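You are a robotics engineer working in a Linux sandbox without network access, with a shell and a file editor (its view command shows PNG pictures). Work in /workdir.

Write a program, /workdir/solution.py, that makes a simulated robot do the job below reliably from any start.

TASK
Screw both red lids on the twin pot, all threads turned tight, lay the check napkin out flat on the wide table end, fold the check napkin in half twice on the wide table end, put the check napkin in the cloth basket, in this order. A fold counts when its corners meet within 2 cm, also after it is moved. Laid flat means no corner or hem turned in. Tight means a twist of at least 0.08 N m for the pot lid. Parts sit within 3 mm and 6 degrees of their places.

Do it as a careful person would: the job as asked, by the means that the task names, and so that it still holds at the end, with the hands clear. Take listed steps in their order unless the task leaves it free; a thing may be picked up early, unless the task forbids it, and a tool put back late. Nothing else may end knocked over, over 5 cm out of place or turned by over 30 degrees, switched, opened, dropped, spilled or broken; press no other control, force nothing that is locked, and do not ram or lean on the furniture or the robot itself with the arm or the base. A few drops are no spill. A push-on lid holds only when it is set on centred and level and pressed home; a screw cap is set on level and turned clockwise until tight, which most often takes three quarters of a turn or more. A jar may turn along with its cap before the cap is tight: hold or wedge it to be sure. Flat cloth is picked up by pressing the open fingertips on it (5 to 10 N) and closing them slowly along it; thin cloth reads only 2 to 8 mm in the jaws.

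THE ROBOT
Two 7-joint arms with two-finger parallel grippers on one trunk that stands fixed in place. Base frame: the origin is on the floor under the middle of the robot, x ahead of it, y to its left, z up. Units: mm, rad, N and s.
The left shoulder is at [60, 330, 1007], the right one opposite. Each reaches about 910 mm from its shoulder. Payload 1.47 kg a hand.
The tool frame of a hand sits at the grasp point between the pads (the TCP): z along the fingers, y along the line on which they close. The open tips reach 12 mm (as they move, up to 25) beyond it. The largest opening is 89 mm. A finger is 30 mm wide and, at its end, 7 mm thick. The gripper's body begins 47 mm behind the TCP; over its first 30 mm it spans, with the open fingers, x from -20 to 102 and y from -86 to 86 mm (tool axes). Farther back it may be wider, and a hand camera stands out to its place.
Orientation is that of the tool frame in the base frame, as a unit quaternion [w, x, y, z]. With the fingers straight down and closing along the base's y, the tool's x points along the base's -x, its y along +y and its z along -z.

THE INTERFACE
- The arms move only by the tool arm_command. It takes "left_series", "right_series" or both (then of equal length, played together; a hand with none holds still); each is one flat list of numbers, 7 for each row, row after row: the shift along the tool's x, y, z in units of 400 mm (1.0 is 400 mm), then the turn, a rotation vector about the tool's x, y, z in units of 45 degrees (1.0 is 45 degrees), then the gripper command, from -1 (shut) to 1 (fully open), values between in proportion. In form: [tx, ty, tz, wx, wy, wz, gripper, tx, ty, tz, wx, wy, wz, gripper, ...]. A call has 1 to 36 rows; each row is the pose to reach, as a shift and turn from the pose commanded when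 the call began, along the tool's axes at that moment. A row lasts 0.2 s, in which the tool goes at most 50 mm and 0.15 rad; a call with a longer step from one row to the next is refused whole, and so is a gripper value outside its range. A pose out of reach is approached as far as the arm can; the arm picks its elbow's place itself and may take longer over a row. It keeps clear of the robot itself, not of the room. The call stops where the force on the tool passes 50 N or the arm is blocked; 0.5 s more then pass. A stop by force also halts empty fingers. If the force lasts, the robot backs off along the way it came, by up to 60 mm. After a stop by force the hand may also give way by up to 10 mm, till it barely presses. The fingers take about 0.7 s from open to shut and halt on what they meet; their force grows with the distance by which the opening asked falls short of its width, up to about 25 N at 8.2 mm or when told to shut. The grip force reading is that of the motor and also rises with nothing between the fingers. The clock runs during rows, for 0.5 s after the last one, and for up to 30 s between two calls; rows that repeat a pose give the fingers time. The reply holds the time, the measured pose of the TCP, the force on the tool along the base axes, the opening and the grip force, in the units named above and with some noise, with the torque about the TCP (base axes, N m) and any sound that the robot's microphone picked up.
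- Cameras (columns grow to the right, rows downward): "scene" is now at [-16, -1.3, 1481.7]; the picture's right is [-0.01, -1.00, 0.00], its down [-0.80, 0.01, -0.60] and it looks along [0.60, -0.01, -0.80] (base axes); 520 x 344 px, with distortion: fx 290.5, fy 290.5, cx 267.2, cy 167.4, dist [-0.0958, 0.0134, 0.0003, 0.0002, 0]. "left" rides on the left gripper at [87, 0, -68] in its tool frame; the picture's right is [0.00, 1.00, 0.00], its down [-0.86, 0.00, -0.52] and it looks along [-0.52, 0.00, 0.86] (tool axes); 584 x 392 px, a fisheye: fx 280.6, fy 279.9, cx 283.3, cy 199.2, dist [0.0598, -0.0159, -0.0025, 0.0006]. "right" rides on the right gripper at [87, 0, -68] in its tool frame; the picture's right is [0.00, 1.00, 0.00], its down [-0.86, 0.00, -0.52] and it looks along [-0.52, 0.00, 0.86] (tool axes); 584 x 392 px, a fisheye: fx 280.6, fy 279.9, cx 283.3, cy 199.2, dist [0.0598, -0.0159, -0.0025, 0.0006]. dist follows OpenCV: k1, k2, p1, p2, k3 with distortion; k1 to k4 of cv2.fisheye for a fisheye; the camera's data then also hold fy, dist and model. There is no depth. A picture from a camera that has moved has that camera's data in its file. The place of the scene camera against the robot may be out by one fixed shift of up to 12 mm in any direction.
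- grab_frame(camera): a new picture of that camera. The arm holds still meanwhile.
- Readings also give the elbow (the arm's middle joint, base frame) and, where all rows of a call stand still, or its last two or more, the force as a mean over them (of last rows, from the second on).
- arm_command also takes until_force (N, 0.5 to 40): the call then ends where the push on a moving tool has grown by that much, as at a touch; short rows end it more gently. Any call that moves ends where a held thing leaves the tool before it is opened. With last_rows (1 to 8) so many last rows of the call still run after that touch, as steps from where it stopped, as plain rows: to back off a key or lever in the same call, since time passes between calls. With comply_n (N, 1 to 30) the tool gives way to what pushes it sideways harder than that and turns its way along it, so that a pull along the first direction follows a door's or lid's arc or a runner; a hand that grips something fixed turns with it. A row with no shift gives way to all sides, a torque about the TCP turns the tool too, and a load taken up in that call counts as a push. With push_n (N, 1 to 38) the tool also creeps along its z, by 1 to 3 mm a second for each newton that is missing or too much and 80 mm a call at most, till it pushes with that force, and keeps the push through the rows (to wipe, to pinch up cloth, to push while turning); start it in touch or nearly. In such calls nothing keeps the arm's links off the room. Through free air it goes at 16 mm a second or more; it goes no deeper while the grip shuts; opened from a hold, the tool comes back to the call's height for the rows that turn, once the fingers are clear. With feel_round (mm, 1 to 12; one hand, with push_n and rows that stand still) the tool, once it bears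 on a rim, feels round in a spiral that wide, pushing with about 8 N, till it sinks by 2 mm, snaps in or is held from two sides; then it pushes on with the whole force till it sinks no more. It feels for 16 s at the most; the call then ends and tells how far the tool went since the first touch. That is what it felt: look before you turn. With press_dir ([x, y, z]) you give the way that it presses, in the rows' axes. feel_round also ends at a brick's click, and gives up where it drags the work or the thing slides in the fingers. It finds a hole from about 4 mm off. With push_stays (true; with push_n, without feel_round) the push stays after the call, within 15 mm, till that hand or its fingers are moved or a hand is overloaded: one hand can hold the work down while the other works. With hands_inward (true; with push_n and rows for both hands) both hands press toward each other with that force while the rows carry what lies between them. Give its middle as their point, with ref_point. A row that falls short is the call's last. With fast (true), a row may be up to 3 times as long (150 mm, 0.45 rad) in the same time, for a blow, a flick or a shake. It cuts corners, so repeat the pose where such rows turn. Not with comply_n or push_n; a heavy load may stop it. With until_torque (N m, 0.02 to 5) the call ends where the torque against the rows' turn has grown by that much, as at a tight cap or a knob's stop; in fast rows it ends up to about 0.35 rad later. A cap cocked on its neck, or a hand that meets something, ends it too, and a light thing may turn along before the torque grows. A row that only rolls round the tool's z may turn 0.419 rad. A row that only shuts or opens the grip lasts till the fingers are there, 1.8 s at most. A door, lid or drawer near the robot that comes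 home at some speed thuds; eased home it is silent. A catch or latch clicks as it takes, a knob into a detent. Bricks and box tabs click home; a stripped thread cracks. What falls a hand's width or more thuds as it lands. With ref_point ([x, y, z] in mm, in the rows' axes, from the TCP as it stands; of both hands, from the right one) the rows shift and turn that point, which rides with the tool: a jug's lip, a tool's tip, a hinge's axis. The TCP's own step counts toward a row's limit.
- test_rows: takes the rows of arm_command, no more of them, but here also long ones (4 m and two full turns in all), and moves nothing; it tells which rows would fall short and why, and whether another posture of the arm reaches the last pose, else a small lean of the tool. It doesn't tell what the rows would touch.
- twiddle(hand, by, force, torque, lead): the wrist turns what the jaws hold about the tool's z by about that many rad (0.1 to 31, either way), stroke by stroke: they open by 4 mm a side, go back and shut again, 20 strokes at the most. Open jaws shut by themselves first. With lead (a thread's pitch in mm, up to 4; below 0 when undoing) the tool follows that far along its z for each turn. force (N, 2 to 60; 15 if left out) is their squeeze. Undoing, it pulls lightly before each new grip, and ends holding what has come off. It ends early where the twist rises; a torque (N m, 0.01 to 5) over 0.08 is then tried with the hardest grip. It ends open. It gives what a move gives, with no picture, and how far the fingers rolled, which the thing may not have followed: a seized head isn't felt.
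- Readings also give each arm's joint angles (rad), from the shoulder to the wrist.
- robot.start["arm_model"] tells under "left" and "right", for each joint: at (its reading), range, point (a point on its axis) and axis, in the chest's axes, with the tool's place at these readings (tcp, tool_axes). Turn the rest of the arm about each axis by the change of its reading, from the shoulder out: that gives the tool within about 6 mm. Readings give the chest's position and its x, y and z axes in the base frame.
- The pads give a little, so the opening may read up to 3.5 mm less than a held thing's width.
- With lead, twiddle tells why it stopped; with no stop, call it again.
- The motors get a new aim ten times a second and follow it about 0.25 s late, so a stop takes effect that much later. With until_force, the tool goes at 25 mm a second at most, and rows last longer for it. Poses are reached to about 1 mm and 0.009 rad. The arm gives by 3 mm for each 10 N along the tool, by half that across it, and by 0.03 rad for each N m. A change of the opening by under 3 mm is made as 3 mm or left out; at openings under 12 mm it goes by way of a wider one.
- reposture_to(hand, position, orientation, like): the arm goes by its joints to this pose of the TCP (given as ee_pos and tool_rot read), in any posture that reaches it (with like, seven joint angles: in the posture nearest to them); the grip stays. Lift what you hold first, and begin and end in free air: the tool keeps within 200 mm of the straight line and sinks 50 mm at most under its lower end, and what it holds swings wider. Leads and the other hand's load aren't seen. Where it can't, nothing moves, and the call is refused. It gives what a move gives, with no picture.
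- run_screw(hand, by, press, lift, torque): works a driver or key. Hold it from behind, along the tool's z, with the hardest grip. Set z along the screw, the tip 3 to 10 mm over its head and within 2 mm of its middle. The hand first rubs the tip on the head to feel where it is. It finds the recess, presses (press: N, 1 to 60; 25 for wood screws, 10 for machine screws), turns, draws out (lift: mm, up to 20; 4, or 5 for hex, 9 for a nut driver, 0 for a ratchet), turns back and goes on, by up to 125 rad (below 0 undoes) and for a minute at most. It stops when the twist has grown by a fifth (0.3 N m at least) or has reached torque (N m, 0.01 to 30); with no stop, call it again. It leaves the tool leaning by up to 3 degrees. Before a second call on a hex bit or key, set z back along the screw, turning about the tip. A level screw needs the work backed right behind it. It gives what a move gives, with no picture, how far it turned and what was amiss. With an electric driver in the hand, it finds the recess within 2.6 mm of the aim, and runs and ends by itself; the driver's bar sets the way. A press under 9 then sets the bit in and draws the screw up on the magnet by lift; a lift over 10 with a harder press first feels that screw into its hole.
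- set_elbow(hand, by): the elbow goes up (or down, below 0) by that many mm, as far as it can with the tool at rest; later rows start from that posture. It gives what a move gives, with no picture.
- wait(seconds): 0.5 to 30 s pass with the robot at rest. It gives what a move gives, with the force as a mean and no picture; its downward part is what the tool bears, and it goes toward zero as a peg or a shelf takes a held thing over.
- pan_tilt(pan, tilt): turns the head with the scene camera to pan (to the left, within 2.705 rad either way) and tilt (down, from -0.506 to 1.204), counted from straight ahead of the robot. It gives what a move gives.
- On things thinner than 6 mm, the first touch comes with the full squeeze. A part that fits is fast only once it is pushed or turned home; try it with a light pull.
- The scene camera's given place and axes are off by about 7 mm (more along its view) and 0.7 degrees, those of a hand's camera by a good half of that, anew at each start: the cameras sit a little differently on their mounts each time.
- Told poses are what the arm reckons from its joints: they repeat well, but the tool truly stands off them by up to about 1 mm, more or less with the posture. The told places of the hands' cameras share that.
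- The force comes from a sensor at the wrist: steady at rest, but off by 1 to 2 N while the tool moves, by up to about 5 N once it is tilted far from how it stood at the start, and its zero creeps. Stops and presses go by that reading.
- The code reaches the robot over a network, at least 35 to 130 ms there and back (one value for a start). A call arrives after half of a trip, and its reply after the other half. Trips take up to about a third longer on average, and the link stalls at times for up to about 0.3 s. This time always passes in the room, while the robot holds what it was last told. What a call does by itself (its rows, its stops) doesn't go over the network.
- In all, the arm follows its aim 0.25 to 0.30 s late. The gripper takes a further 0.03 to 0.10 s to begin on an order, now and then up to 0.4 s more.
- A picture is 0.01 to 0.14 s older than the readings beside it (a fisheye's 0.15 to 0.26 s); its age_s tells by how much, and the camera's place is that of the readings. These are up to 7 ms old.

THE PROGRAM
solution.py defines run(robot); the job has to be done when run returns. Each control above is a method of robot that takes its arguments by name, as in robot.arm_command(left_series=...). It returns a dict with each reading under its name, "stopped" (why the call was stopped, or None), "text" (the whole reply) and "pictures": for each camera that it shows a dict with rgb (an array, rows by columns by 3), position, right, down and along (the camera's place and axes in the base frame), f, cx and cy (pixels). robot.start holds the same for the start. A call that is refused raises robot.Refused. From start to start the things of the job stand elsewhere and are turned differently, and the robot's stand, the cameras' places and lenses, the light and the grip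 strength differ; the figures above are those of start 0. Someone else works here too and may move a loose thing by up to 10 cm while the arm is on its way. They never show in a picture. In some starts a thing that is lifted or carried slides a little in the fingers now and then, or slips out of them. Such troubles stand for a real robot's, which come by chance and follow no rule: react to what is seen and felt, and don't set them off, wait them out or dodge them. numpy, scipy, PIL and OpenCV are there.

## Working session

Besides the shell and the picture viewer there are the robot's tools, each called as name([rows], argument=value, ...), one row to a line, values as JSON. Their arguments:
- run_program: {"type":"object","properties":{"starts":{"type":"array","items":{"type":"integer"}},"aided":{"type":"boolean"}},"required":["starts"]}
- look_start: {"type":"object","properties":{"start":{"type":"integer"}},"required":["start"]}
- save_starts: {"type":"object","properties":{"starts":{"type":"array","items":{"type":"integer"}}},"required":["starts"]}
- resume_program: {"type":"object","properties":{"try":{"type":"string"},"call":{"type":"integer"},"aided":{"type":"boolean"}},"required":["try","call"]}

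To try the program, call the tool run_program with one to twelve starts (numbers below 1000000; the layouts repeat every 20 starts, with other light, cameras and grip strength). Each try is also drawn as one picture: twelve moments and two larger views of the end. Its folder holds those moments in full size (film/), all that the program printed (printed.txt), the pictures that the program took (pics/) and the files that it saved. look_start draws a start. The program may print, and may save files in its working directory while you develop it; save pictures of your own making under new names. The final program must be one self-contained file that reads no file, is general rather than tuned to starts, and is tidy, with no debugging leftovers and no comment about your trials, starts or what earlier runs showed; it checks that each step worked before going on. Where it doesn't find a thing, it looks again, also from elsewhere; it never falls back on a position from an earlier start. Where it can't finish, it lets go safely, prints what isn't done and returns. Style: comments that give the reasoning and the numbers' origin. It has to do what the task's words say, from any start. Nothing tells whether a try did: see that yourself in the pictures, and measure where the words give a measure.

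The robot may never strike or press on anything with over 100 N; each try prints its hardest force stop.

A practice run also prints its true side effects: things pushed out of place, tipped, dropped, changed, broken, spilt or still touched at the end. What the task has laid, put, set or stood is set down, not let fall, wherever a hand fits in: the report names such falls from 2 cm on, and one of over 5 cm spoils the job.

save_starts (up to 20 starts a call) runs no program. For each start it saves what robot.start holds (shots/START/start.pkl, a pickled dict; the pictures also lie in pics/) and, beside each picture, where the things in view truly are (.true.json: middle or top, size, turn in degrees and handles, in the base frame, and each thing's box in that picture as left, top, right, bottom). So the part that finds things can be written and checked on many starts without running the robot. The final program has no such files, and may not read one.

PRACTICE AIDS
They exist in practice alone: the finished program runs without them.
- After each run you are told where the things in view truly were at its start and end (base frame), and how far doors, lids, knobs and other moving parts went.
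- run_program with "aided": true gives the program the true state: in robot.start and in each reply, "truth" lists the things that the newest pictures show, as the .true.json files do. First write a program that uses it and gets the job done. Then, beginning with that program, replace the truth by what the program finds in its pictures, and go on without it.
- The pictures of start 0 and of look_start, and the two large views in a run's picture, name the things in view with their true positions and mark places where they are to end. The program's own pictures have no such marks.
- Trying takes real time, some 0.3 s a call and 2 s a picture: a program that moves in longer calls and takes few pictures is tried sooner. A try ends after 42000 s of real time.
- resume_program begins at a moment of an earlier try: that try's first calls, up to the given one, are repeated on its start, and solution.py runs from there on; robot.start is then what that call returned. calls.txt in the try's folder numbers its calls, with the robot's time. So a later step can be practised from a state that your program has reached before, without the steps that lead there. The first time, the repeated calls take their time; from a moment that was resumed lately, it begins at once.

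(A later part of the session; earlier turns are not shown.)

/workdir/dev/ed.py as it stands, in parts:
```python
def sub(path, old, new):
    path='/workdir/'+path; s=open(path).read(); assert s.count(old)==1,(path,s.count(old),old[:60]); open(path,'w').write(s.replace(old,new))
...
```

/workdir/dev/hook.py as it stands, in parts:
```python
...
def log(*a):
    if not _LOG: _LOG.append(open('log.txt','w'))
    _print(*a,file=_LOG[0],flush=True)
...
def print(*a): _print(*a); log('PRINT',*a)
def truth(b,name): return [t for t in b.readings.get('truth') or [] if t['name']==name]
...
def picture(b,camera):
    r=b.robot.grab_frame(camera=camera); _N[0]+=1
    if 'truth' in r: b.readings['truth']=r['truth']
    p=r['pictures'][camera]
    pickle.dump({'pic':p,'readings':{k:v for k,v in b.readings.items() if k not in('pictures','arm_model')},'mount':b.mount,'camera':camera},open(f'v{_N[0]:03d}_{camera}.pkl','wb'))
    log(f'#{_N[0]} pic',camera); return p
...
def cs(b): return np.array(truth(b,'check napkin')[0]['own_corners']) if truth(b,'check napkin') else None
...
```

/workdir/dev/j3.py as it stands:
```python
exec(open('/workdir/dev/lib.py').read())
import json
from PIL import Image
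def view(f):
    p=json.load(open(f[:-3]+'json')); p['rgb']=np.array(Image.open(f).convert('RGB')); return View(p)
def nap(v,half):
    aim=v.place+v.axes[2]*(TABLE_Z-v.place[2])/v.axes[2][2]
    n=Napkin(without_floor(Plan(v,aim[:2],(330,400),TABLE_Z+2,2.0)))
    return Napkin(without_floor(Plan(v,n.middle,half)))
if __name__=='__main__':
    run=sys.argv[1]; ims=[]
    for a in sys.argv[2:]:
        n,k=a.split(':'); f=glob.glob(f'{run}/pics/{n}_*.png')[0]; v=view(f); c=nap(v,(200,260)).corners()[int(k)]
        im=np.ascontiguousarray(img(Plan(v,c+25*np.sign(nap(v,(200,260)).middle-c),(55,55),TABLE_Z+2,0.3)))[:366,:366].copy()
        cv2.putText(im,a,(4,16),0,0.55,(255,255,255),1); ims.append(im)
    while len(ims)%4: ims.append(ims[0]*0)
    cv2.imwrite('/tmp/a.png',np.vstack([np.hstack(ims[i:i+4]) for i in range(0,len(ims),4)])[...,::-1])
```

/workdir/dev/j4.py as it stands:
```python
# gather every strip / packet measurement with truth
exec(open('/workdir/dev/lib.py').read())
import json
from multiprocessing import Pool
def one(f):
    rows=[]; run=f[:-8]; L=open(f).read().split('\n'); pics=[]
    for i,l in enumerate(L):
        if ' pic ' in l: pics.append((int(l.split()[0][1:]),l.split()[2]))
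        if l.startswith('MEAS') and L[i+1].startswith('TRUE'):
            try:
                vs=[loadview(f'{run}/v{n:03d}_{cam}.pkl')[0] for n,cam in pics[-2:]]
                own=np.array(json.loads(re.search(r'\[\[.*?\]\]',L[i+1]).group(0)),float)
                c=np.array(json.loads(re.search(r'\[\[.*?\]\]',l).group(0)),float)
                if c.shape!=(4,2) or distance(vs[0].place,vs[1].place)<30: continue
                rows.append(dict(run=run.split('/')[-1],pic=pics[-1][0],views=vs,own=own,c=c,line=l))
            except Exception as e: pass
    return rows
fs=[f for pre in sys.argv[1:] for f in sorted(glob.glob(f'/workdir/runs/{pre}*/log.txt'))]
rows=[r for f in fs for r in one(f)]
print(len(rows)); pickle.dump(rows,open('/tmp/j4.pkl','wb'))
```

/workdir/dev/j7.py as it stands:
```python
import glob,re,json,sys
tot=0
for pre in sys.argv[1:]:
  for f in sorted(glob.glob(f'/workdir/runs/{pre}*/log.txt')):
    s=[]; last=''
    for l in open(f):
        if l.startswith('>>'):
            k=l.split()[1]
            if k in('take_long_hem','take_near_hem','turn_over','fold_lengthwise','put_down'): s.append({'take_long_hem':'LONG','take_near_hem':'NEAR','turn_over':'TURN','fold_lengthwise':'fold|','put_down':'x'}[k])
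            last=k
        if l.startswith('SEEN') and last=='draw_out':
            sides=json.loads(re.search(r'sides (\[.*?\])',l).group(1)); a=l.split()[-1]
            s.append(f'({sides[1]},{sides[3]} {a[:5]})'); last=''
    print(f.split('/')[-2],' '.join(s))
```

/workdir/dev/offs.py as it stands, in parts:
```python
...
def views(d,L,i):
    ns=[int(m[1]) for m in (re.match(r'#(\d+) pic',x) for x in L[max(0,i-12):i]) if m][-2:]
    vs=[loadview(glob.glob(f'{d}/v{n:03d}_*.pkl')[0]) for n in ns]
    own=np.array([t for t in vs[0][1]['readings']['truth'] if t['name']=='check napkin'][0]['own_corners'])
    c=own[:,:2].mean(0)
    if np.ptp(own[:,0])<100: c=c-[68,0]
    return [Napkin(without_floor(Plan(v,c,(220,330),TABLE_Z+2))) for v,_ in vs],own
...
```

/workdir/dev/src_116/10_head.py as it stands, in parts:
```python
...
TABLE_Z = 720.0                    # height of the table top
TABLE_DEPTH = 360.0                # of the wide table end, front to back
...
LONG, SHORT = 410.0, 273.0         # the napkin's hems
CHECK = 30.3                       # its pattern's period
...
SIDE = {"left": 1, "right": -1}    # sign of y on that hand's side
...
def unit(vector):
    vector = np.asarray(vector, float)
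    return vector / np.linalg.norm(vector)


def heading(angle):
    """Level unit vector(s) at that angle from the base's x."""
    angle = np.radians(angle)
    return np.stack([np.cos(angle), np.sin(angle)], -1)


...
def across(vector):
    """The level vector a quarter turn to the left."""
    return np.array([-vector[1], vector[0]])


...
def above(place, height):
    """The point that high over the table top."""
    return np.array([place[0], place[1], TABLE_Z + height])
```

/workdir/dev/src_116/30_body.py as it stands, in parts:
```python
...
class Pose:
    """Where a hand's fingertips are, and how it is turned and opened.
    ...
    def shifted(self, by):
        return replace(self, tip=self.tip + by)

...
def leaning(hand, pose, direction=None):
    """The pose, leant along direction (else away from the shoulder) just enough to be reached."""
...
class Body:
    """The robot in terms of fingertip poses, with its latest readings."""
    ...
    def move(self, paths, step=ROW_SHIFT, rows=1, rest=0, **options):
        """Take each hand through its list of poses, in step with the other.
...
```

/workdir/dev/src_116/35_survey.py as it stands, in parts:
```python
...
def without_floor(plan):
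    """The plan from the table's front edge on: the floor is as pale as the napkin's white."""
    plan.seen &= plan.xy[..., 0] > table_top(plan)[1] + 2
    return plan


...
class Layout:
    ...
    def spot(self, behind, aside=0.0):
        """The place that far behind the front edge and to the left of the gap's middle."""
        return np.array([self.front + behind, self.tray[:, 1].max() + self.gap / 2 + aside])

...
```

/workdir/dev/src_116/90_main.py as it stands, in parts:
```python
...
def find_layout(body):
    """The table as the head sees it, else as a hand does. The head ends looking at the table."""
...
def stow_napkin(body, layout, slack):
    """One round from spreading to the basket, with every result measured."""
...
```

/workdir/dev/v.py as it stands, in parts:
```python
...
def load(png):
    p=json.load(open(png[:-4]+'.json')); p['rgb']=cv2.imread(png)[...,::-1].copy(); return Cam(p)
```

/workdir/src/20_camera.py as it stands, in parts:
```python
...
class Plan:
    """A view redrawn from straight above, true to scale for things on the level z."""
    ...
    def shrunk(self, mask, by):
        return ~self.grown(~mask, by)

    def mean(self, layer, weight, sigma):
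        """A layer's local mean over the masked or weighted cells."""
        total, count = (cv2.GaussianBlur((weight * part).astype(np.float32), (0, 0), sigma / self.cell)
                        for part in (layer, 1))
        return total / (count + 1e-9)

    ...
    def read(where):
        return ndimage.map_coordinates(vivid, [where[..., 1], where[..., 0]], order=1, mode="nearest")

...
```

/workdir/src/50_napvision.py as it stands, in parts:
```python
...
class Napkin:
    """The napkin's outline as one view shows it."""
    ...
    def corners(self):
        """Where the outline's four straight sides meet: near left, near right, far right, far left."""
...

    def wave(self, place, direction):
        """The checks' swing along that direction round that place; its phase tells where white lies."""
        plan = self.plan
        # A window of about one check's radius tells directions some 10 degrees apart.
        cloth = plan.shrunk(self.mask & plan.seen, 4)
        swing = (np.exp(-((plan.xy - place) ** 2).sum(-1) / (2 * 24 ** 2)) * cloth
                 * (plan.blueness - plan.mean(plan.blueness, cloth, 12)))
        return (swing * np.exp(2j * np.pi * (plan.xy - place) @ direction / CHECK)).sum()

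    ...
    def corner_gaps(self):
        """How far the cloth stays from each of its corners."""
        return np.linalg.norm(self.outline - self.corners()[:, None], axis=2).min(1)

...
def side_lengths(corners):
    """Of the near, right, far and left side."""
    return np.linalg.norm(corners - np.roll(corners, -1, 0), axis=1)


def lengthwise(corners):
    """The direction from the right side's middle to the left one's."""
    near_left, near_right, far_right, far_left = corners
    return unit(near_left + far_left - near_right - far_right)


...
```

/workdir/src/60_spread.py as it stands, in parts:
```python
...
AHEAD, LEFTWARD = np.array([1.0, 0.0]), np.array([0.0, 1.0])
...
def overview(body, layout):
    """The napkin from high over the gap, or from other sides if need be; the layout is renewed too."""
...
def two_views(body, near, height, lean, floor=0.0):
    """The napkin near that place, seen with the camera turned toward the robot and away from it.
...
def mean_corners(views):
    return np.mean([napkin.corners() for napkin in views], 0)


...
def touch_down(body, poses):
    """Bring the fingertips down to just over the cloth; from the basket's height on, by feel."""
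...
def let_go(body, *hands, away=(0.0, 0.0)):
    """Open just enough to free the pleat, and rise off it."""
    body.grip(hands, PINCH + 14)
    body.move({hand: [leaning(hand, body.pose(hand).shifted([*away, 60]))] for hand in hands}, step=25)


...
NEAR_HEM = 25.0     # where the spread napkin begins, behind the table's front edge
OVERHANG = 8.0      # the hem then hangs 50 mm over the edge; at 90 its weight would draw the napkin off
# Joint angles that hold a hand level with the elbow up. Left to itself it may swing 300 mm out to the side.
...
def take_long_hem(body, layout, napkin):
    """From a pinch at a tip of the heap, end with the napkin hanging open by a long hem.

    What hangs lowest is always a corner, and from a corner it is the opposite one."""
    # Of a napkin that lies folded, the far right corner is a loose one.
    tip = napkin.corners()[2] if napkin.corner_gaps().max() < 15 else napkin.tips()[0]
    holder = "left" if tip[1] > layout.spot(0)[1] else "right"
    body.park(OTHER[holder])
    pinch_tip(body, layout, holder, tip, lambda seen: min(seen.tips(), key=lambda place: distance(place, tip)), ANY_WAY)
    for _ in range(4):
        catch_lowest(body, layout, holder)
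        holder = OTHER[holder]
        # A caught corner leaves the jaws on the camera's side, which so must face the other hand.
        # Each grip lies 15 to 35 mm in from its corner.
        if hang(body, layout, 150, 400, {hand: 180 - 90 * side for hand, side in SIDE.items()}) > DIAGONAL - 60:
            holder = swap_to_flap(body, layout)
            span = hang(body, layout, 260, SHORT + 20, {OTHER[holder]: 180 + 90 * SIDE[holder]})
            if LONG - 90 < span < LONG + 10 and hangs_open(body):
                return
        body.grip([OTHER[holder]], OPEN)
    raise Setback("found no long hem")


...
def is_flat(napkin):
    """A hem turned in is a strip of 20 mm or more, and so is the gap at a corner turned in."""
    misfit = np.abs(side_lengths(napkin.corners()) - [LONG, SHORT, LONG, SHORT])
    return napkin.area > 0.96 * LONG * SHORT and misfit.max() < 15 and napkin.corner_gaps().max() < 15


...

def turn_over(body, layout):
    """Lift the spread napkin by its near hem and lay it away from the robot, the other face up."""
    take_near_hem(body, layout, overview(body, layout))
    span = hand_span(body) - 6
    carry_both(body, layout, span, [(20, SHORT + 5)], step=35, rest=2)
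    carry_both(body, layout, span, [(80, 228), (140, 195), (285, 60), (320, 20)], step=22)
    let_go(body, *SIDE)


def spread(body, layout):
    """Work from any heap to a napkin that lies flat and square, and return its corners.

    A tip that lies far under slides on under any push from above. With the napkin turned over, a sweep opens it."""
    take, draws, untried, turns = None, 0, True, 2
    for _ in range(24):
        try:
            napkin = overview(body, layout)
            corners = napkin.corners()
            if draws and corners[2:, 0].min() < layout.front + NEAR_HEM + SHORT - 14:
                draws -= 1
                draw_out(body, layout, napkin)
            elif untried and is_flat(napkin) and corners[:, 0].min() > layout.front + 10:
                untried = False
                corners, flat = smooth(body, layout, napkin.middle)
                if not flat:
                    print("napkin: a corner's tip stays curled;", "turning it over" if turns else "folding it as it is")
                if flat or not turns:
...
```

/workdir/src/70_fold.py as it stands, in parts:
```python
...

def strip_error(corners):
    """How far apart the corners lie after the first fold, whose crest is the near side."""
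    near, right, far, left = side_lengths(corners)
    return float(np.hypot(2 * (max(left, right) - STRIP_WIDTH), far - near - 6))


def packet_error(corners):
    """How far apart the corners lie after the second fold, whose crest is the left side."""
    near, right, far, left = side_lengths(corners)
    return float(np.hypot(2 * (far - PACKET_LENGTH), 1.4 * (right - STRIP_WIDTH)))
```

```bash
cd /workdir; cat > dev/j8.py <<'E'
import glob,re,json,sys,numpy as np
rows=[]
for f in sorted(glob.glob('/workdir/runs/*/log.txt')):
    if int(f.split('/')[-2][:3])<90: continue
    L=open(f).read().split('\n'); last=None
    for i,l in enumerate(L):
        if l.startswith('SEEN'): last=l
        if l.startswith('>> smooth') and last:
            s=json.loads(re.search(r'sides (\[.*?\])',last).group(1)); g=json.loads(re.search(r'gaps (\[.*?\])',last).group(1))
            rows.append((f.split('/')[-2],s,g,float(last.split()[-1])))
print(len(rows))
S=np.array([r[1] for r in rows]); A=np.array([r[3] for r in rows])
print(np.percentile(S,[0,2,10,50,90,98,100],axis=0)); print(np.percentile(A,[0,2,10,50,90,100]))
for r in sorted(rows,key=lambda r:r[1][1]+r[1][3])[:14]: print(r)
print()
for r in sorted(rows,key=lambda r:r[3])[:8]: print(r)
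E
python3 dev/j8.py; python3 dev/j7.py 09 10 11 | awk 'length>75' | cut -c1-260 | head -50
```

```text
164
[[396.   258.   407.   259.  ]
 [398.   266.   408.26 265.  ]
 [401.   269.   411.   269.3 ]
 [406.   272.   414.   273.  ]
 [411.7  275.   416.   276.  ]
 [414.74 276.   417.   277.74]
 [416.   277.   419.   279.  ]]
[-20.     -15.       0.966    1.0105  16.      20.    ]
('109_start199', [413, 258, 413, 259], [5, 1, 7, 3], 0.96)
('096_start169', [409, 269, 409, 265], [0, 0, 5, 5], 1.0)
('093_start108', [407, 266, 410, 270], [1, 3, 3, 7], 13.0)
('093_start104', [406, 265, 411, 273], [3, 0, 4, 10], 16.0)
('095_start151', [399, 274, 412, 265], [1, 0, 7, 3], -10.0)
('095_start157', [403, 267, 414, 272], [1, 1, 3, 8], 7.0)
('108_start186', [406, 271, 416, 268], [1, 1, 6, 0], 1.0)
('109_start201', [402, 270, 415, 269], [1, 1, 7, 4], 0.99)
('109_start209', [399, 270, 411, 269], [4, 1, 3, 5], 0.98)
('115_start235', [405, 276, 415, 263], [8, 2, 5, 1], 0.987)
('093_start114', [400, 271, 408, 269], [1, 1, 3, 11], 15.0)
('094_start135', [410, 265, 415, 275], [3, 7, 1, 4], -15.0)
('094_start139', [413, 276, 412, 264], [4, 6, 6, 12], 18.0)
('095_start157', [410, 273, 409, 267], [1, 9, 12, 0], 4.0)

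('090_start99', [403, 268, 414, 275], [3, 2, 2, 7], -20.0)
('090_start91', [411, 272, 414, 274], [5, 2, 3, 6], -17.0)
('095_start154', [400, 268, 412, 273], [2, 0, 1, 7], -17.0)
('094_start122', [406, 268, 416, 276], [7, 4, 2, 6], -15.0)
('094_start135', [410, 265, 415, 275], [3, 7, 1, 4], -15.0)
('090_start82', [405, 275, 414, 274], [2, 1, 7, 10], -14.0)
('090_start93', [412, 273, 414, 274], [3, 4, 2, 3], -13.0)
('095_start154', [409, 270, 410, 274], [1, 4, 9, 10], -13.0)
090_start86 LONG (274,279 44) NEAR (275,275 7) fold| x LONG (273,276 17) fold| x
090_start91 LONG x LONG (272,274 -17) x LONG (267,273 15) NEAR (269,277 12) LONG (272,275 -7) x
094_start121 LONG (271,275 11) fold| LONG (268,273 15) NEAR (270,275 11) LONG (269,276 10) fold|
094_start127 LONG (273,271 6) fold| LONG (235,242 17) NEAR x LONG (270,272 19) fold|
094_start137 LONG (271,274 -3) NEAR (273,275 6) LONG (234,281 43) NEAR x LONG (272,276 15) x x
094_start139 LONG (272,271 13) fold| LONG (273,255 28) NEAR (276,264 18) fold|
095_start140 LONG (255,278 5) NEAR (275,277 12) fold| LONG (269,278 7) fold|
095_start142 LONG (274,274 16) fold| x LONG (275,273 8) NEAR (285,257 -7) LONG (276,271 13) fold| x
095_start146 LONG (275,272 16) fold| LONG (274,254 32) NEAR (260,257 17) LONG (271,276 8) fold| x
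095_start151 LONG (274,265 -10) fold| x LONG (274,270 18) x LONG (277,266 -9) NEAR (277,269 8) LONG (271,274 16) LONG (252,234 2) NEAR (276,270 12) LONG (275,267 4) LONG (273,266 3) LONG (273,266 0) LONG (271,269 16) LONG (272,268 13) LONG x
095_start154 LONG (268,273 -17) x LONG (271,271 7) LONG (270,271 11) LONG (275,265 15) LONG (269,275 12) LONG x LONG (270,274 -13) fold|
096_start162 LONG (274,272 1) NEAR x LONG (279,263 -1) NEAR (276,267 -1) LONG (268,273 1) NEAR TURN NEAR x LONG x
096_start166 LONG (272,273 -1) NEAR TURN NEAR TURN LONG (266,276 -1) fold| x LONG x LONG
096_start168 LONG (275,276 1) NEAR TURN NEAR TURN LONG x LONG x LONG (272,272 -1) fold|
098_start174 LONG (273,274 0.928) NEAR (271,277 1.001) LONG (274,278 1.02) fold|
108_start184 LONG (273,274 1.012) fold| x LONG (273,271 0.998) fold| x LONG (273,269 0.985) x NEAR
108_start187 LONG (271,271 0.99) x NEAR (272,275 1.009) x LONG (272,274 1.004) fold|
109_start199 LONG (270,273 0.994) fold| x LONG x LONG (270,239 0.934) NEAR (245,248 0.91) (250,245 0.916) LONG (267,268 0.971) NEAR (258,259 0.96) fold| x LONG
109_start201 LONG (268,273 0.955) NEAR (273,272 1.006) fold| x LONG (270,269 0.99) fold| x LONG (270,270 0.993) fold| x LONG (271,270 0.992) fold|
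109_start209 LONG (274,271 0.991) fold| x LONG x LONG x LONG x LONG (270,269 0.98) fold| x
115_start233 LONG (273,277 1.01) TURN NEAR NEAR (275,278 1.027) fold| x LONG (273,267 0.999) fold|
115_start238 LONG x LONG (277,275 1.021) NEAR x LONG (274,275 1.017) TURN NEAR NEAR (276,277 1.029) fold|
115_start247 LONG (275,272 1.011) NEAR (276,274 1.015) LONG (273,274 1.012) fold|
```

```bash
cd /workdir; python3 - <<'E'
exec(open('/workdir/dev/ed.py').read())
sub('src/60_spread.py','''    """A hem turned in is a strip of 20 mm or more, and so is the gap at a corner turned in."""
    misfit = np.abs(side_lengths(napkin.corners()) - [LONG, SHORT, LONG, SHORT])
    return napkin.area > 0.96 * LONG * SHORT and misfit.max() < 15 and napkin.corner_gaps().max() < 15
''','''    """A hem turned in takes 12 mm or more off two opposite sides; a corner turned in leaves a gap of 20."""
    lacks = (LONG, SHORT) - side_lengths(napkin.corners()).reshape(2, 2)
    return (napkin.area > 0.96 * LONG * SHORT and np.abs(lacks).max() < 15 and lacks.mean(0).max() < 9
            and napkin.corner_gaps().max() < 15)
''')
sub('src/60_spread.py','''def turn_over(body, layout):
    """Lift the spread napkin by its near hem and lay it away from the robot, the other face up."""
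''','''def wipe_near_hem(body, corners):
    """Stroke the near hem outward at its middle, then wipe it down toward both ends at once."""
    middle, along = corners[:2].mean(0), lengthwise(corners)
    # Stations of (distance from the middle, outward of the outline, height). A hem that stands up is 20 high
    # and bends most easily near its top. The hands lean apart, their cameras outward.
    stations = ((50, -32, 0), (50, -8, 12), (50, 3, 9), (50, 9, 3.5), (LONG / 2 - 20, 9, 3.5), (LONG / 2 - 20, 9, 60))
    paths = {hand: [leaning(hand, Pose(above(middle + side * aside * along + out * across(along), height + 2),
                                       180 + 90 * side, -8 * side * along), AHEAD)
                    for aside, out, height in stations] for hand, side in SIDE.items()}
    body.move({hand: [path[0].shifted([0, 150 * SIDE[hand], 130])] for hand, path in paths.items()})
    touch_down(body, {hand: path[0] for hand, path in paths.items()})
    body.move({hand: path[1:] for hand, path in paths.items()}, rows=3, step=12)


def turn_over(body, layout):
    """Lift the spread napkin by its near hem and lay it away from the robot, the other face up.

    A crease that turned the far hem under then stands it up at the near side, where it is wiped out."""
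''')
sub('src/60_spread.py','''(285, 60), (320, 20)], step=22)
    let_go(body, *SIDE)
''','''(285, 60), (320, 20)], step=22)
    let_go(body, *SIDE)
    wipe_near_hem(body, mean_corners(two_views(body, layout.spot(TABLE_DEPTH / 2), 410, 0)))
''')
sub('src/60_spread.py','''            corners = napkin.corners()
            if draws and''','''            corners, nearly_open = napkin.corners(), napkin.area > 0.85 * LONG * SHORT
            if draws and''')
sub('src/60_spread.py','''                turn_over(body, layout)
            else:
                # A napkin that is nearly open is only laid again; if that didn't do, it is hung out anew.
                take = take_near_hem if napkin.area > 0.85 * LONG * SHORT and take is not take_near_hem else take_long_hem
''','''                turn_over(body, layout)
            elif turns and nearly_open and take is take_near_hem:
                take, draws, turns = None, 0, turns - 1
                turn_over(body, layout)
            else:
                # A napkin that is nearly open is only laid again; if that didn't do, it is hung out anew.
                take = take_near_hem if nearly_open and take is not take_near_hem else take_long_hem
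''')
E
cat > dev/q29.py <<'E'

def run(robot):
    b=Body(robot); b.stage='nap'; L=find_layout(b)
    for p in truth(b,'twin pot'): L.pot=[np.array(p['centre'][:2])+s*41*heading(p['yaw']) for s in (1,-1)]
    try:
        n=overview(b,L); log('CORNERS',cs(b).tolist())
        turn_over(b,L); b.picture('scene')
        n=overview(b,L); log('CORNERS',cs(b).tolist())
        two_views(b,n.middle,410,0)
        stow_napkin(b,L,0); print('done')
    except Setback as e: print('not done:',e)
    print('real',round(_time.time()-_T0))
E
dev/build.sh dev/hook.py dev/q29.py
```

```text
(no output)
```

resume_program(try="116_start251", call=172, aided=true)

```text
start 251: the program ran to its end; ended at 708 s after 118 calls; force stops 0; side effects: none; picture: runs/118_start251/film.png
truly, at the start (base frame, mm): twin pot middle [638.0, -282.0, 759.0], turned -86.0 degrees; pot lid middle [531.0, -244.0, 731.0], turned -86.0 degrees; pot lid middle [536.0, -334.0, 731.0], turned -86.0 degrees; check napkin middle [631.0, 20.0, 739.0], its own corners [[568.0, 74.0, 724.0], [610.0, -60.0, 731.0], [583.0, -90.0, 738.0], [675.0, 94.0, 721.0]], 30% lying open; wide table end top [615.0, 0.0, 720.0], turned 90.0 degrees; cloth basket top [590.0, 350.0, 724.0], turned -92.0 degrees; cloth basket middle [590.0, 350.0, 737.0], turned -92.0 degrees; pot tray middle [583.0, -286.0, 726.0], turned -86.0 degrees
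truly, at the end (base frame, mm): twin pot middle [647.0, -294.0, 759.0], turned -86.0 degrees; pot lid middle [644.0, -253.0, 790.0], turned -86.0 degrees; pot lid middle [649.0, -335.0, 790.0], turned -104.0 degrees; check napkin middle [515.0, 99.0, 725.0], its own corners [[537.0, -18.0, 731.0], [523.0, -20.0, 721.0], [590.0, 4.0, 721.0], [576.0, 23.0, 725.0]], 29% lying open; wide table end top [615.0, 0.0, 720.0], turned 90.0 degrees; cloth basket top [594.0, 386.0, 724.0], turned -90.0 degrees; dish cloth middle [531.0, -601.0, 723.0], its own corners [[594.0, -657.0, 721.0], [595.0, -650.0, 723.0], [592.0, -650.0, 724.0], [589.0, -655.0, 725.0]], 27% lying open; pot tray middle [588.0, -300.0, 726.0], turned -85.0 degrees; cloth basket middle [594.0, 386.0, 737.0], turned -90.0 degrees
not done: after the second fold the corners lie some 40 mm apart
real 859
```

```bash
cd /workdir; grep -vE '^#[0-9]+ t=' runs/118_start251/log.txt | cut -c1-260
```

```text
#2 pic scene
#4 pic right
gap 472 [428.  26.]
SEEN [[466, 233], [469, -177], [727, -184], [727, 230]] sides [410, 258, 415, 261] gaps [7, 0, 6, 2] area 0.96
CORNERS [[711.0, 232.0, 721.0], [708.0, -185.0, 721.0], [470.0, -180.0, 725.0], [467.0, 223.0, 726.0]]
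>> turn_over
#6 pic right
gap 474 [430.  27.]
SEEN [[468, 232], [469, -178], [727, -184], [728, 232]] sides [410, 258, 416, 260] gaps [6, 1, 5, 3] area 0.96
>> take_near_hem
GOAL left [468, 232] -> [494, 208] 270
GOAL right [469, -178] -> [495, -160] 90
HANG 375  l:c3@18 r:c2@24
#18 pic right
#20 pic right
FLAT blunt [12, 11, 14, 15] over [9, 15, 22, 16] lack [26, 184, 46, 3] shear -4.8 c0:in1z16 c1:in9z20 c2:in10z30 c3:in28z12 off[-3. -2.] tskew 10 0.85
#26 pic scene
#28 pic right
gap 476 [428.  27.]
SEEN [[541, 243], [525, -173], [768, -174], [780, 238]] sides [416, 243, 413, 239] gaps [1, 2, 2, 2] area 0.898
CORNERS [[538.0, 240.0, 733.0], [527.0, -176.0, 731.0], [762.0, -164.0, 750.0], [752.0, 218.0, 732.0]]
#30 pic right
#32 pic right
FLAT blunt [9, 11, 14, 14] over [9, 11, 11, 16] lack [31, 115, 34, 2] shear -4.9 c0:in1z13 c1:in5z11 c2:in10z30 c3:in28z12 off[-2. -2.] tskew 8 0.87
#34 pic right
gap 476 [430.  27.]
SEEN [[541, 242], [525, -174], [768, -174], [780, 238]] sides [416, 242, 413, 240] gaps [0, 2, 2, 3] area 0.899
>> take_near_hem
GOAL left [541, 242] -> [569, 224] 268
GOAL right [525, -174] -> [555, -154] 268
HANG 389  l:c0@31 r:c1@25
>> lay_back
#46 pic right
gap 474 [430.  26.]
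SEEN [[438, 230], [438, -182], [656, -177], [645, 238]] sides [411, 218, 415, 207] gaps [0, 0, 6, 9] area 0.789
>> draw_out
#52 pic right
gap 474 [430.  27.]
SEEN [[456, 230], [451, -184], [727, -181], [728, 234]] sides [414, 276, 415, 273] gaps [2, 3, 4, 8] area 1.02
>> smooth
#54 pic right
#56 pic right
FLAT blunt [9, 12, 15, 14] over [14, 12, 11, 15] lack [47, 47, 19, 111] shear -3.5 c0:in0z12 c1:in5z7 c2:in0z1 c3:in7z4 off[ 0. -3.] tskew 2 0.98
IRON {'l': 'up', 'r': 'up'} [3, 1] 0
>> iron
IRON {'l': 'up', 'r': 'up'} [0, 2] 3.5
>> iron
#68 pic right
#70 pic right
FLAT blunt [21, 11, 12, 14] over [9, 11, 11, 14] lack [30, 33, 8, 45] shear -2.3 c0:in-1z10 c1:in3z6 c2:in-0z1 c3:in3z1 off[-1. -2.] tskew 2 0.99
IRON {'l': 'flat', 'r': 'flat'} [0, 2] 2.3
>> iron
#77 pic right
#79 pic right
FLAT blunt [9, 11, 12, 14] over [9, 11, 12, 15] lack [30, 11, 14, 27] shear 1.8 c0:in-0z11 c1:in1z5 c2:in-0z1 c3:in3z1 off[ 1. -1.] tskew 7 0.99
>> fold_lengthwise
#92 pic right
#94 pic right
MEAS [[459, 227], [459, -185], [596, -188], [598, 233]] [412.0, 136.9, 421.7, 139.7] strip 4.4 packet 421.4
TRUE [[567, 231, 721], [568, -186, 721], [594, -187, 721], [592, 223, 721]] [417.0, 418.9, 26.2, 26.0, 409.7, 410.0] top 728.0 0.52
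>> fold_crosswise
PLAN {'left': [14.0, -0.0], 'right': [24.0, -0.0]} -56
#99 pic left
MIDDLE [585.0, 23.0] -5.3
#100 pic right
MIDDLE [479.0, 21.0] 0.1
#114 pic left
#117 pic left
MEAS [[465, 214], [425, -11], [587, -10], [599, 212]] [227.8, 161.8, 223.0, 134.2] strip 47.9 packet 40.5
TRUE [[537, -18, 731], [523, -20, 721], [590, 4, 721], [576, 23, 725]] [17.3, 58.2, 56.9, 71.2, 68.4, 23.9] top 744.0 0.29
PRINT not done: after the second fold the corners lie some 40 mm apart
PRINT real 859
```

View /workdir/runs/118_start251/film.png

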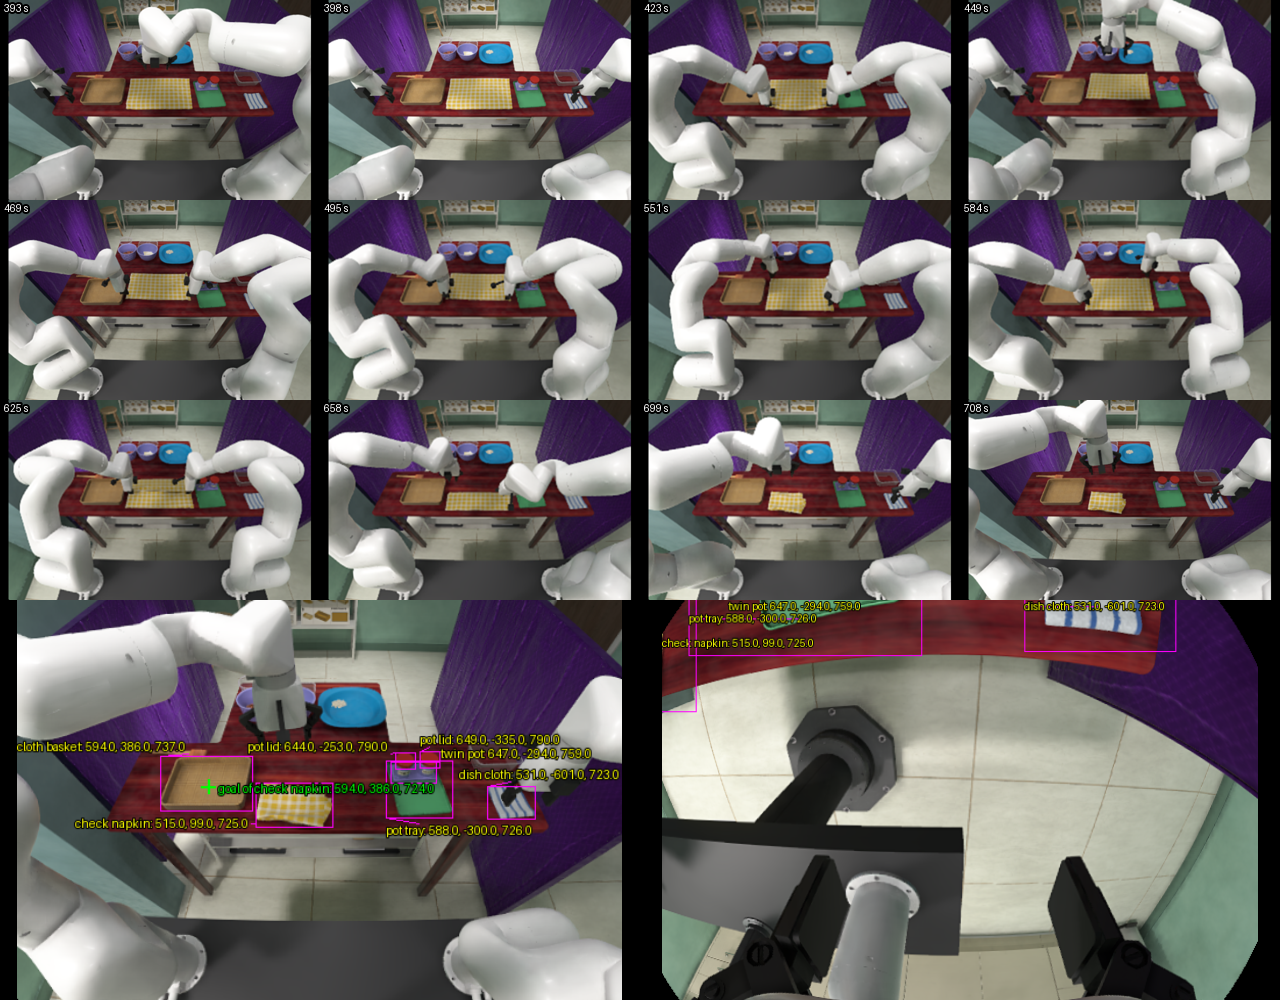

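```bash
cd /workdir; sed -n '/^#19 /,/^#27 /p' runs/118_start251/log.txt | cut -c1-420; python3 - <<'E'
import cv2,pickle,numpy as np
ims=[]
for n in ('018_right','020_right','030_right','032_right','077_right','079_right'):
    d=pickle.load(open(f'/workdir/runs/118_start251/v{n}.pkl','rb')); ims.append(d['pic']['rgb'][...,::-1])
cv2.imwrite('/tmp/a.png',np.vstack([np.hstack(ims[i:i+2]) for i in (0,2,4)]))
E
```

```text
#19 t=448.9 R[555,37,318] y350 l[0,0] e1.0 op88.8 F[0.5,-0.4,-0.3] tz0.01 j=[0.2,0.7,0.8,1.0,-0.4,1.6,-2.1] L[350,440,240] y180 l[0,0] e0.4 op88.8 F[1.1,-0.1,-0.2] tz0.02 j=[-0.7,-0.6,0.3,2.5,0.2,1.2,-0.5]     | [[544,239,736],[538,-176,740],[763,-164,750],[752,218,732]] top750 o0.85
#20 pic right
#21 t=450.6 reposture right [0.218, 0.656, 0.771, 0.99, -0.44, 1.641, -2.126] [0.616, 0.56, 0.037, 0.997, -0.023, 1.59, -2.318] 
FLAT blunt [12, 11, 14, 15] over [9, 15, 22, 16] lack [26, 184, 46, 3] shear -4.8 c0:in1z16 c1:in9z20 c2:in10z30 c3:in28z12 off[-3. -2.] tskew 10 0.85
#22 t=459.1 L[571,231,133] y270 l[0,-8] e1.3 op0.0 F[0.9,-0.1,0.2] tz0.0 j=[-0.6,0.4,0.8,2.0,-0.2,0.9,1.8] R[568,-167,131] y90 l[0,8] e1.1 op0.0 F[0.6,0.0,-0.4] tz0.03 j=[0.8,0.3,-0.6,2.0,0.4,0.9,1.5]     | [[544,239,736],[538,-176,740],[763,-164,750],[752,218,732]] top750 o0.85
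#23 t=461.1 L[571,82,46] y270 l[0,-8] e0.8 op0.0 F[0.7,-0.1,0.3] tz0.01 j=[-0.2,0.7,0.7,1.9,-0.4,0.7,2.2] R[568,-18,45] y90 l[0,8] e1.3 op0.0 F[0.4,0.0,-0.5] tz0.03 j=[0.9,0.6,-0.5,1.8,0.6,0.8,1.7]     | [[544,239,736],[538,-176,740],[763,-164,750],[752,218,732]] top750 o0.85
#24 t=463.3 L[571.4,82.1,7.5] y270 l[0,-8] e0.3 op0.0 F[1.1,-0.2,0.3] tz0.0 j=[-0.2,0.7,0.6,1.9,-0.4,0.7,2.2] R[566.7,-18.3,7.2] y90 l[0,8] e1.1 op0.0 F[0.7,-0.5,-0.6] tz0.02 j=[0.9,0.7,-0.4,1.8,0.6,0.7,1.7]  {'until_force': 8}   | [[544,239,736],[538,-176,740],[763,-164,750],[752,218,732]] top750 o0.85
#25 t=469.1 L[535,218,63] y270 l[0,-8] e0.7 op0.0 F[1.0,0.0,-0.1] tz0.01 j=[-0.6,0.4,0.8,2.2,-0.3,0.7,1.9] R[523,-151,62] y90 l[0,8] e0.5 op0.0 F[0.6,0.0,-0.2] tz0.03 j=[0.8,0.3,-0.5,2.2,0.5,0.7,1.5]     | [[538,240,733],[527,-176,731],[762,-164,750],[752,218,732]] top750 o0.87
#26 pic scene
#27 t=473.6 R[493,26,304] y180 l[20,0] e1.6 op88.8 F[0.5,-0.2,-0.5] tz0.02 j=[1.1,0.1,-0.3,1.8,-0.3,1.0,0.9] L[349,439,240] y180 l[0,0] e1.8 op88.8 F[1.0,-0.2,0.0] tz0.02 j=[-0.8,-0.6,0.4,2.5,0.2,1.2,-0.6]     | [[538,240,733],[527,-176,731],[762,-164,750],[752,218,732]] top750 o0.87
```

View /tmp/a.png

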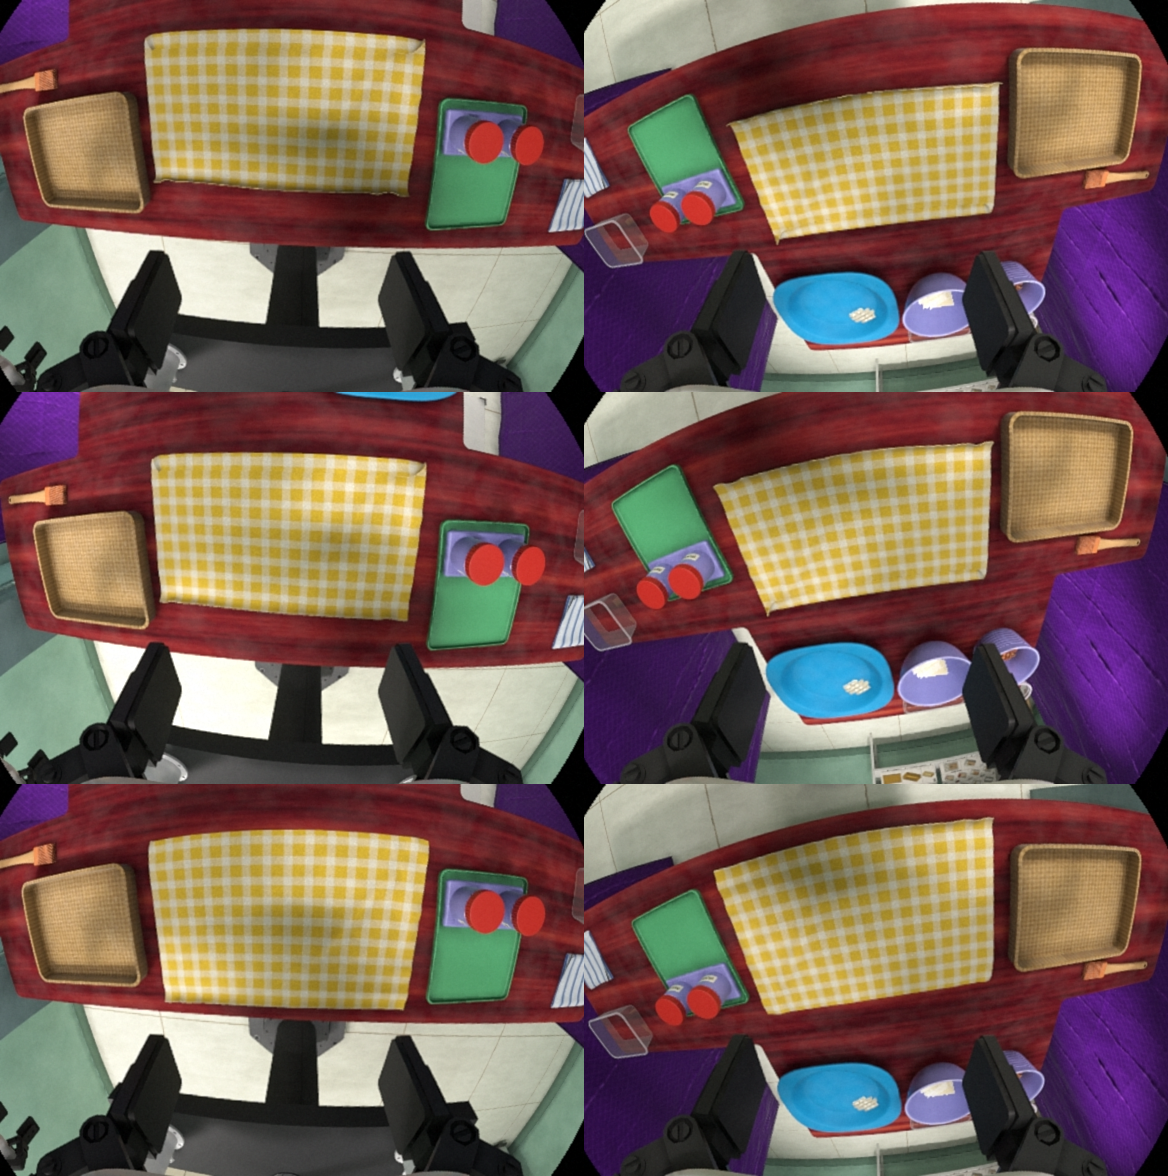

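```bash
cd /workdir; cp dev/src_116/60_spread.py src/60_spread.py; python3 - <<'E'
exec(open('/workdir/dev/ed.py').read())
sub('src/60_spread.py','''    """A hem turned in is a strip of 20 mm or more, and so is the gap at a corner turned in."""
    misfit = np.abs(side_lengths(napkin.corners()) - [LONG, SHORT, LONG, SHORT])
    return napkin.area > 0.96 * LONG * SHORT and misfit.max() < 15 and napkin.corner_gaps().max() < 15
''','''    """A hem turned in takes 12 mm or more off two opposite sides; a corner turned in leaves a gap of 20."""
    lacks = (LONG, SHORT) - side_lengths(napkin.corners()).reshape(2, 2)
    return (napkin.area > 0.96 * LONG * SHORT and np.abs(lacks).max() < 15 and lacks.mean(0).max() < 9
            and napkin.corner_gaps().max() < 15)
''')
sub('src/60_spread.py','''    holder = "left" if tip[1] > layout.spot(0)[1] else "right"
''','''    holder = "left" if tip[1] > layout.spot(0)[1] else "right"
    if napkin.area > NEARLY_OPEN:
        # A creased hem turns under whenever it leads the way. Taken crosswise, the napkin changes ends, and it trails.
        tip, holder = napkin.corners()[1], "left"
''')
sub('src/60_spread.py','''OVERHANG = 8.0 ''','''NEARLY_OPEN = 0.85 * LONG * SHORT    # an area that lacks no more than a hem or a corner
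OVERHANG = 8.0 ''')
sub('src/60_spread.py','''napkin.area > 0.85 * LONG * SHORT and take is''','''napkin.area > NEARLY_OPEN and take is''')
sub('src/60_spread.py','for _ in range(24):','for _ in range(36):    # a dozen lays, with their draws')
sub('src/50_napvision.py','''    def wave(self, place, direction):
        """The checks' swing along that direction round that place; its phase tells where white lies."""
        plan = self.plan
        # A window of about one check's radius tells directions some 10 degrees apart.
        cloth = plan.shrunk(self.mask & plan.seen, 4)
        swing = (np.exp(-((plan.xy - place) ** 2).sum(-1) / (2 * 24 ** 2)) * cloth
''','''    def wave(self, place, direction, window=24):
        """The checks' swing along that direction round that place; its phase tells where white lies.

        A window of about one check's radius tells directions some 10 degrees apart."""
        plan = self.plan
        cloth = plan.shrunk(self.mask & plan.seen, 4)
        swing = (np.exp(-((plan.xy - place) ** 2).sum(-1) / (2 * window ** 2)) * cloth
''')
sub('src/70_fold.py','''def strip_error(corners):''','''def bulge(views, index):
    """How much higher the top layer lies near that corner than farther in, by its checks' shift between the views.

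    A corner turned in between the layers leaves the outline whole, but props them 10 mm or more apart."""
    def height(inside):
        places, slants = [], []
        for napkin in views:
            corners, camera = napkin.corners(), napkin.plan.view.place
            places.append(corners[index] + np.dot(inside, [unit(corners[other] - corners[index])
                                                           for other in (3 - index, index ^ 1)]))
            slants.append((places[-1] - camera[:2]) @ AHEAD / (camera[2] - TABLE_Z))
        first, second = (napkin.wave(place, AHEAD, 9) for napkin, place in zip(views, places))
        return np.angle(second / first) / (2 * np.pi) * CHECK / (slants[1] - slants[0])

    return height((22, 22)) - height((60, 70))


def strip_error(corners):''')
E
sed -i 's/for pre in sys.argv\[1:\]/for pre in sys.argv[1:]/' dev/j4.py; python3 dev/j4.py 094 095 096 098 108 109 115 118
cat > dev/j9.py <<'E'
exec(open('/workdir/dev/lib.py').read())
from multiprocessing import Pool
R=pickle.load(open('/tmp/j4.pkl','rb'))
def one(i):
    r=R[i]; out=[]
    s=side_lengths(r['c']); kind='strip' if s[0]>350 else 'packet'
    if not (120<s[1]<160 and (380<s[0]<440 or 190<s[0]<235)) or r['c'][:,1].mean()>250: return out
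    try: N=[Napkin(without_floor(Plan(v,r['c'].mean(0),(120,260),TABLE_Z+2))) for v in r['views']]
    except Setback: return out
    for k in ((2,3) if kind=='strip' else (2,)):
        own=r['own'][np.argsort(np.linalg.norm(r['own'][:,:2]-r['c'][k],axis=1))[:2 if kind=='strip' else 4]]
        out.append((kind,round(float(bulge(N,k)),1),r['run'],r['pic'],k,round(np.linalg.norm(own[:,None]-own,axis=2).max()),round(strip_error(r['c']) if kind=='strip' else packet_error(r['c']))))
    return out
rows=[x for o in Pool(4).map(one,range(len(R))) for x in o]
for kind in ('strip','packet'):
    q=sorted([r for r in rows if r[0]==kind],key=lambda r:-r[1]); print(kind,len(q),np.percentile([r[1] for r in q],[5,50,90,95]))
    for i,r in enumerate(q):
        if i<10 or (r[5]>19 and r[6]<17): print('  ',r[1:])
E
python3 dev/j9.py
cat > dev/j10.py <<'E'
exec(open('/workdir/dev/j3.py').read().split("if __name__")[0])
for run in sorted(glob.glob('runs/110*')+glob.glob('runs/116*')):
    fs=sorted(glob.glob(run+'/pics/*.png'),key=lambda f:int(f.split('/')[-1].split('_')[0])); s=run[5:]
    for name,idx,ks in (('strip',(-9,-8),(2,3)),('packet',(-5,-4),(2,))):
        try:
            V=[view(fs[i]) for i in idx]; m=nap(V[0],(170,235)).middle
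            N=[Napkin(without_floor(Plan(v,m,(170,260)))) for v in V]; s+=' '+name+str([round(float(bulge(N,k)),1) for k in ks])
        except Exception as e: s+=' '+str(e)
    print(s)
E
python3 dev/j10.py
```

```text
264
strip 236 [-0.7  1.6  3.6  4.5]
   (9.5, '095_start146', 239, 2, 9, 8)
   (7.1, '108_start195', 121, 2, 5, 8)
   (6.5, '094_start127', 242, 2, 5, 7)
   (5.7, '115_start235', 190, 3, 20, 7)
   (5.6, '094_start126', 78, 2, 6, 5)
   (5.6, '098_start178', 208, 2, 10, 3)
   (5.5, '109_start199', 447, 3, 7, 6)
   (5.2, '108_start187', 194, 2, 2, 5)
   (5.1, '095_start140', 205, 2, 7, 9)
   (5.0, '095_start148', 213, 2, 4, 1)
   (4.9, '094_start135', 197, 2, 29, 7)
   (3.9, '118_start251', 94, 3, 26, 3)
   (3.7, '094_start122', 250, 2, 28, 9)
   (2.6, '118_start251', 94, 2, 26, 3)
   (1.9, '098_start173', 115, 3, 22, 1)
   (1.8, '096_start165', 235, 2, 21, 5)
   (1.6, '108_start193', 96, 3, 22, 3)
packet 84 [0.7 3.8 6.  6.6]
   (9.3, '096_start167', 172, 2, 48, 1)
   (8.6, '095_start140', 228, 2, 24, 17)
   (8.4, '095_start146', 262, 2, 24, 12)
   (7.0, '115_start235', 211, 2, 21, 16)
   (6.6, '098_start177', 111, 2, 16, 3)
   (6.5, '109_start196', 292, 2, 22, 8)
   (6.2, '096_start169', 249, 2, 9, 8)
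   (6.2, '109_start200', 187, 2, 9, 3)
   (6.0, '095_start140', 131, 2, 14, 8)
   (6.0, '095_start157', 102, 2, 16, 5)
   (5.2, '095_start146', 101, 2, 23, 15)
   (4.3, '095_start154', 606, 2, 26, 7)
   (3.9, '094_start135', 219, 2, 22, 15)
   (3.8, '096_start168', 392, 2, 28, 5)
   (3.5, '108_start193', 119, 2, 24, 6)
   (3.1, '096_start165', 257, 2, 38, 4)
   (2.8, '095_start144', 218, 2, 20, 7)
   (2.6, '115_start247', 272, 2, 29, 7)
   (2.4, '109_start207', 277, 2, 23, 7)
   (2.3, '094_start139', 295, 2, 22, 10)
   (1.3, '095_start145', 109, 2, 24, 15)
   (1.3, '096_start161', 294, 2, 50, 9)
   (-8.8, '095_start141', 217, 2, 51, 13)
110_start220 strip[3.6, 0.9] packet[4.3]
110_start221 strip[4.2, 2.9] packet[7.3]
110_start222 strip[3.0, 1.3] packet[3.8]
110_start223 strip[2.9, 1.0] packet[5.6]
110_start224 strip[2.2, 0.7] packet[5.2]
110_start225 strip[3.9, 0.0] packet[4.2]
110_start226 strip[2.8, 0.0] packet[5.6]
110_start227 strip[3.0, 1.3] packet[2.2]
110_start228 strip[1.9, 3.1] packet[0.8]
110_start229 strip[1.6, -0.9] packet[2.1]
110_start230 strip[3.3, -0.7] packet[4.6]
110_start231 strip[3.9, -1.1] packet[3.5]
116_start248 strip[4.0, -0.7] packet[2.3]
116_start249 strip[3.0, 0.3] packet[5.4]
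116_start250 strip[1.4, -1.2] packet[3.6]
116_start251 strip[0.5, -1.8] packet[7.7]
116_start252 strip[3.2, -0.3] packet[4.0]
116_start253 strip[12.0, 1.6] packet[12.2]
116_start254 strip[2.4, 0.4] packet[3.2]
116_start255 strip[1.9, 8.3] packet[1.0]
116_start256 strip[1.4, 0.9] packet[3.5]
116_start257 strip[2.2, 0.8] packet[4.4]
116_start258 strip[2.4, 0.5] packet[4.7]
116_start259 strip[-3.0, 4.4] packet[-0.2]
```

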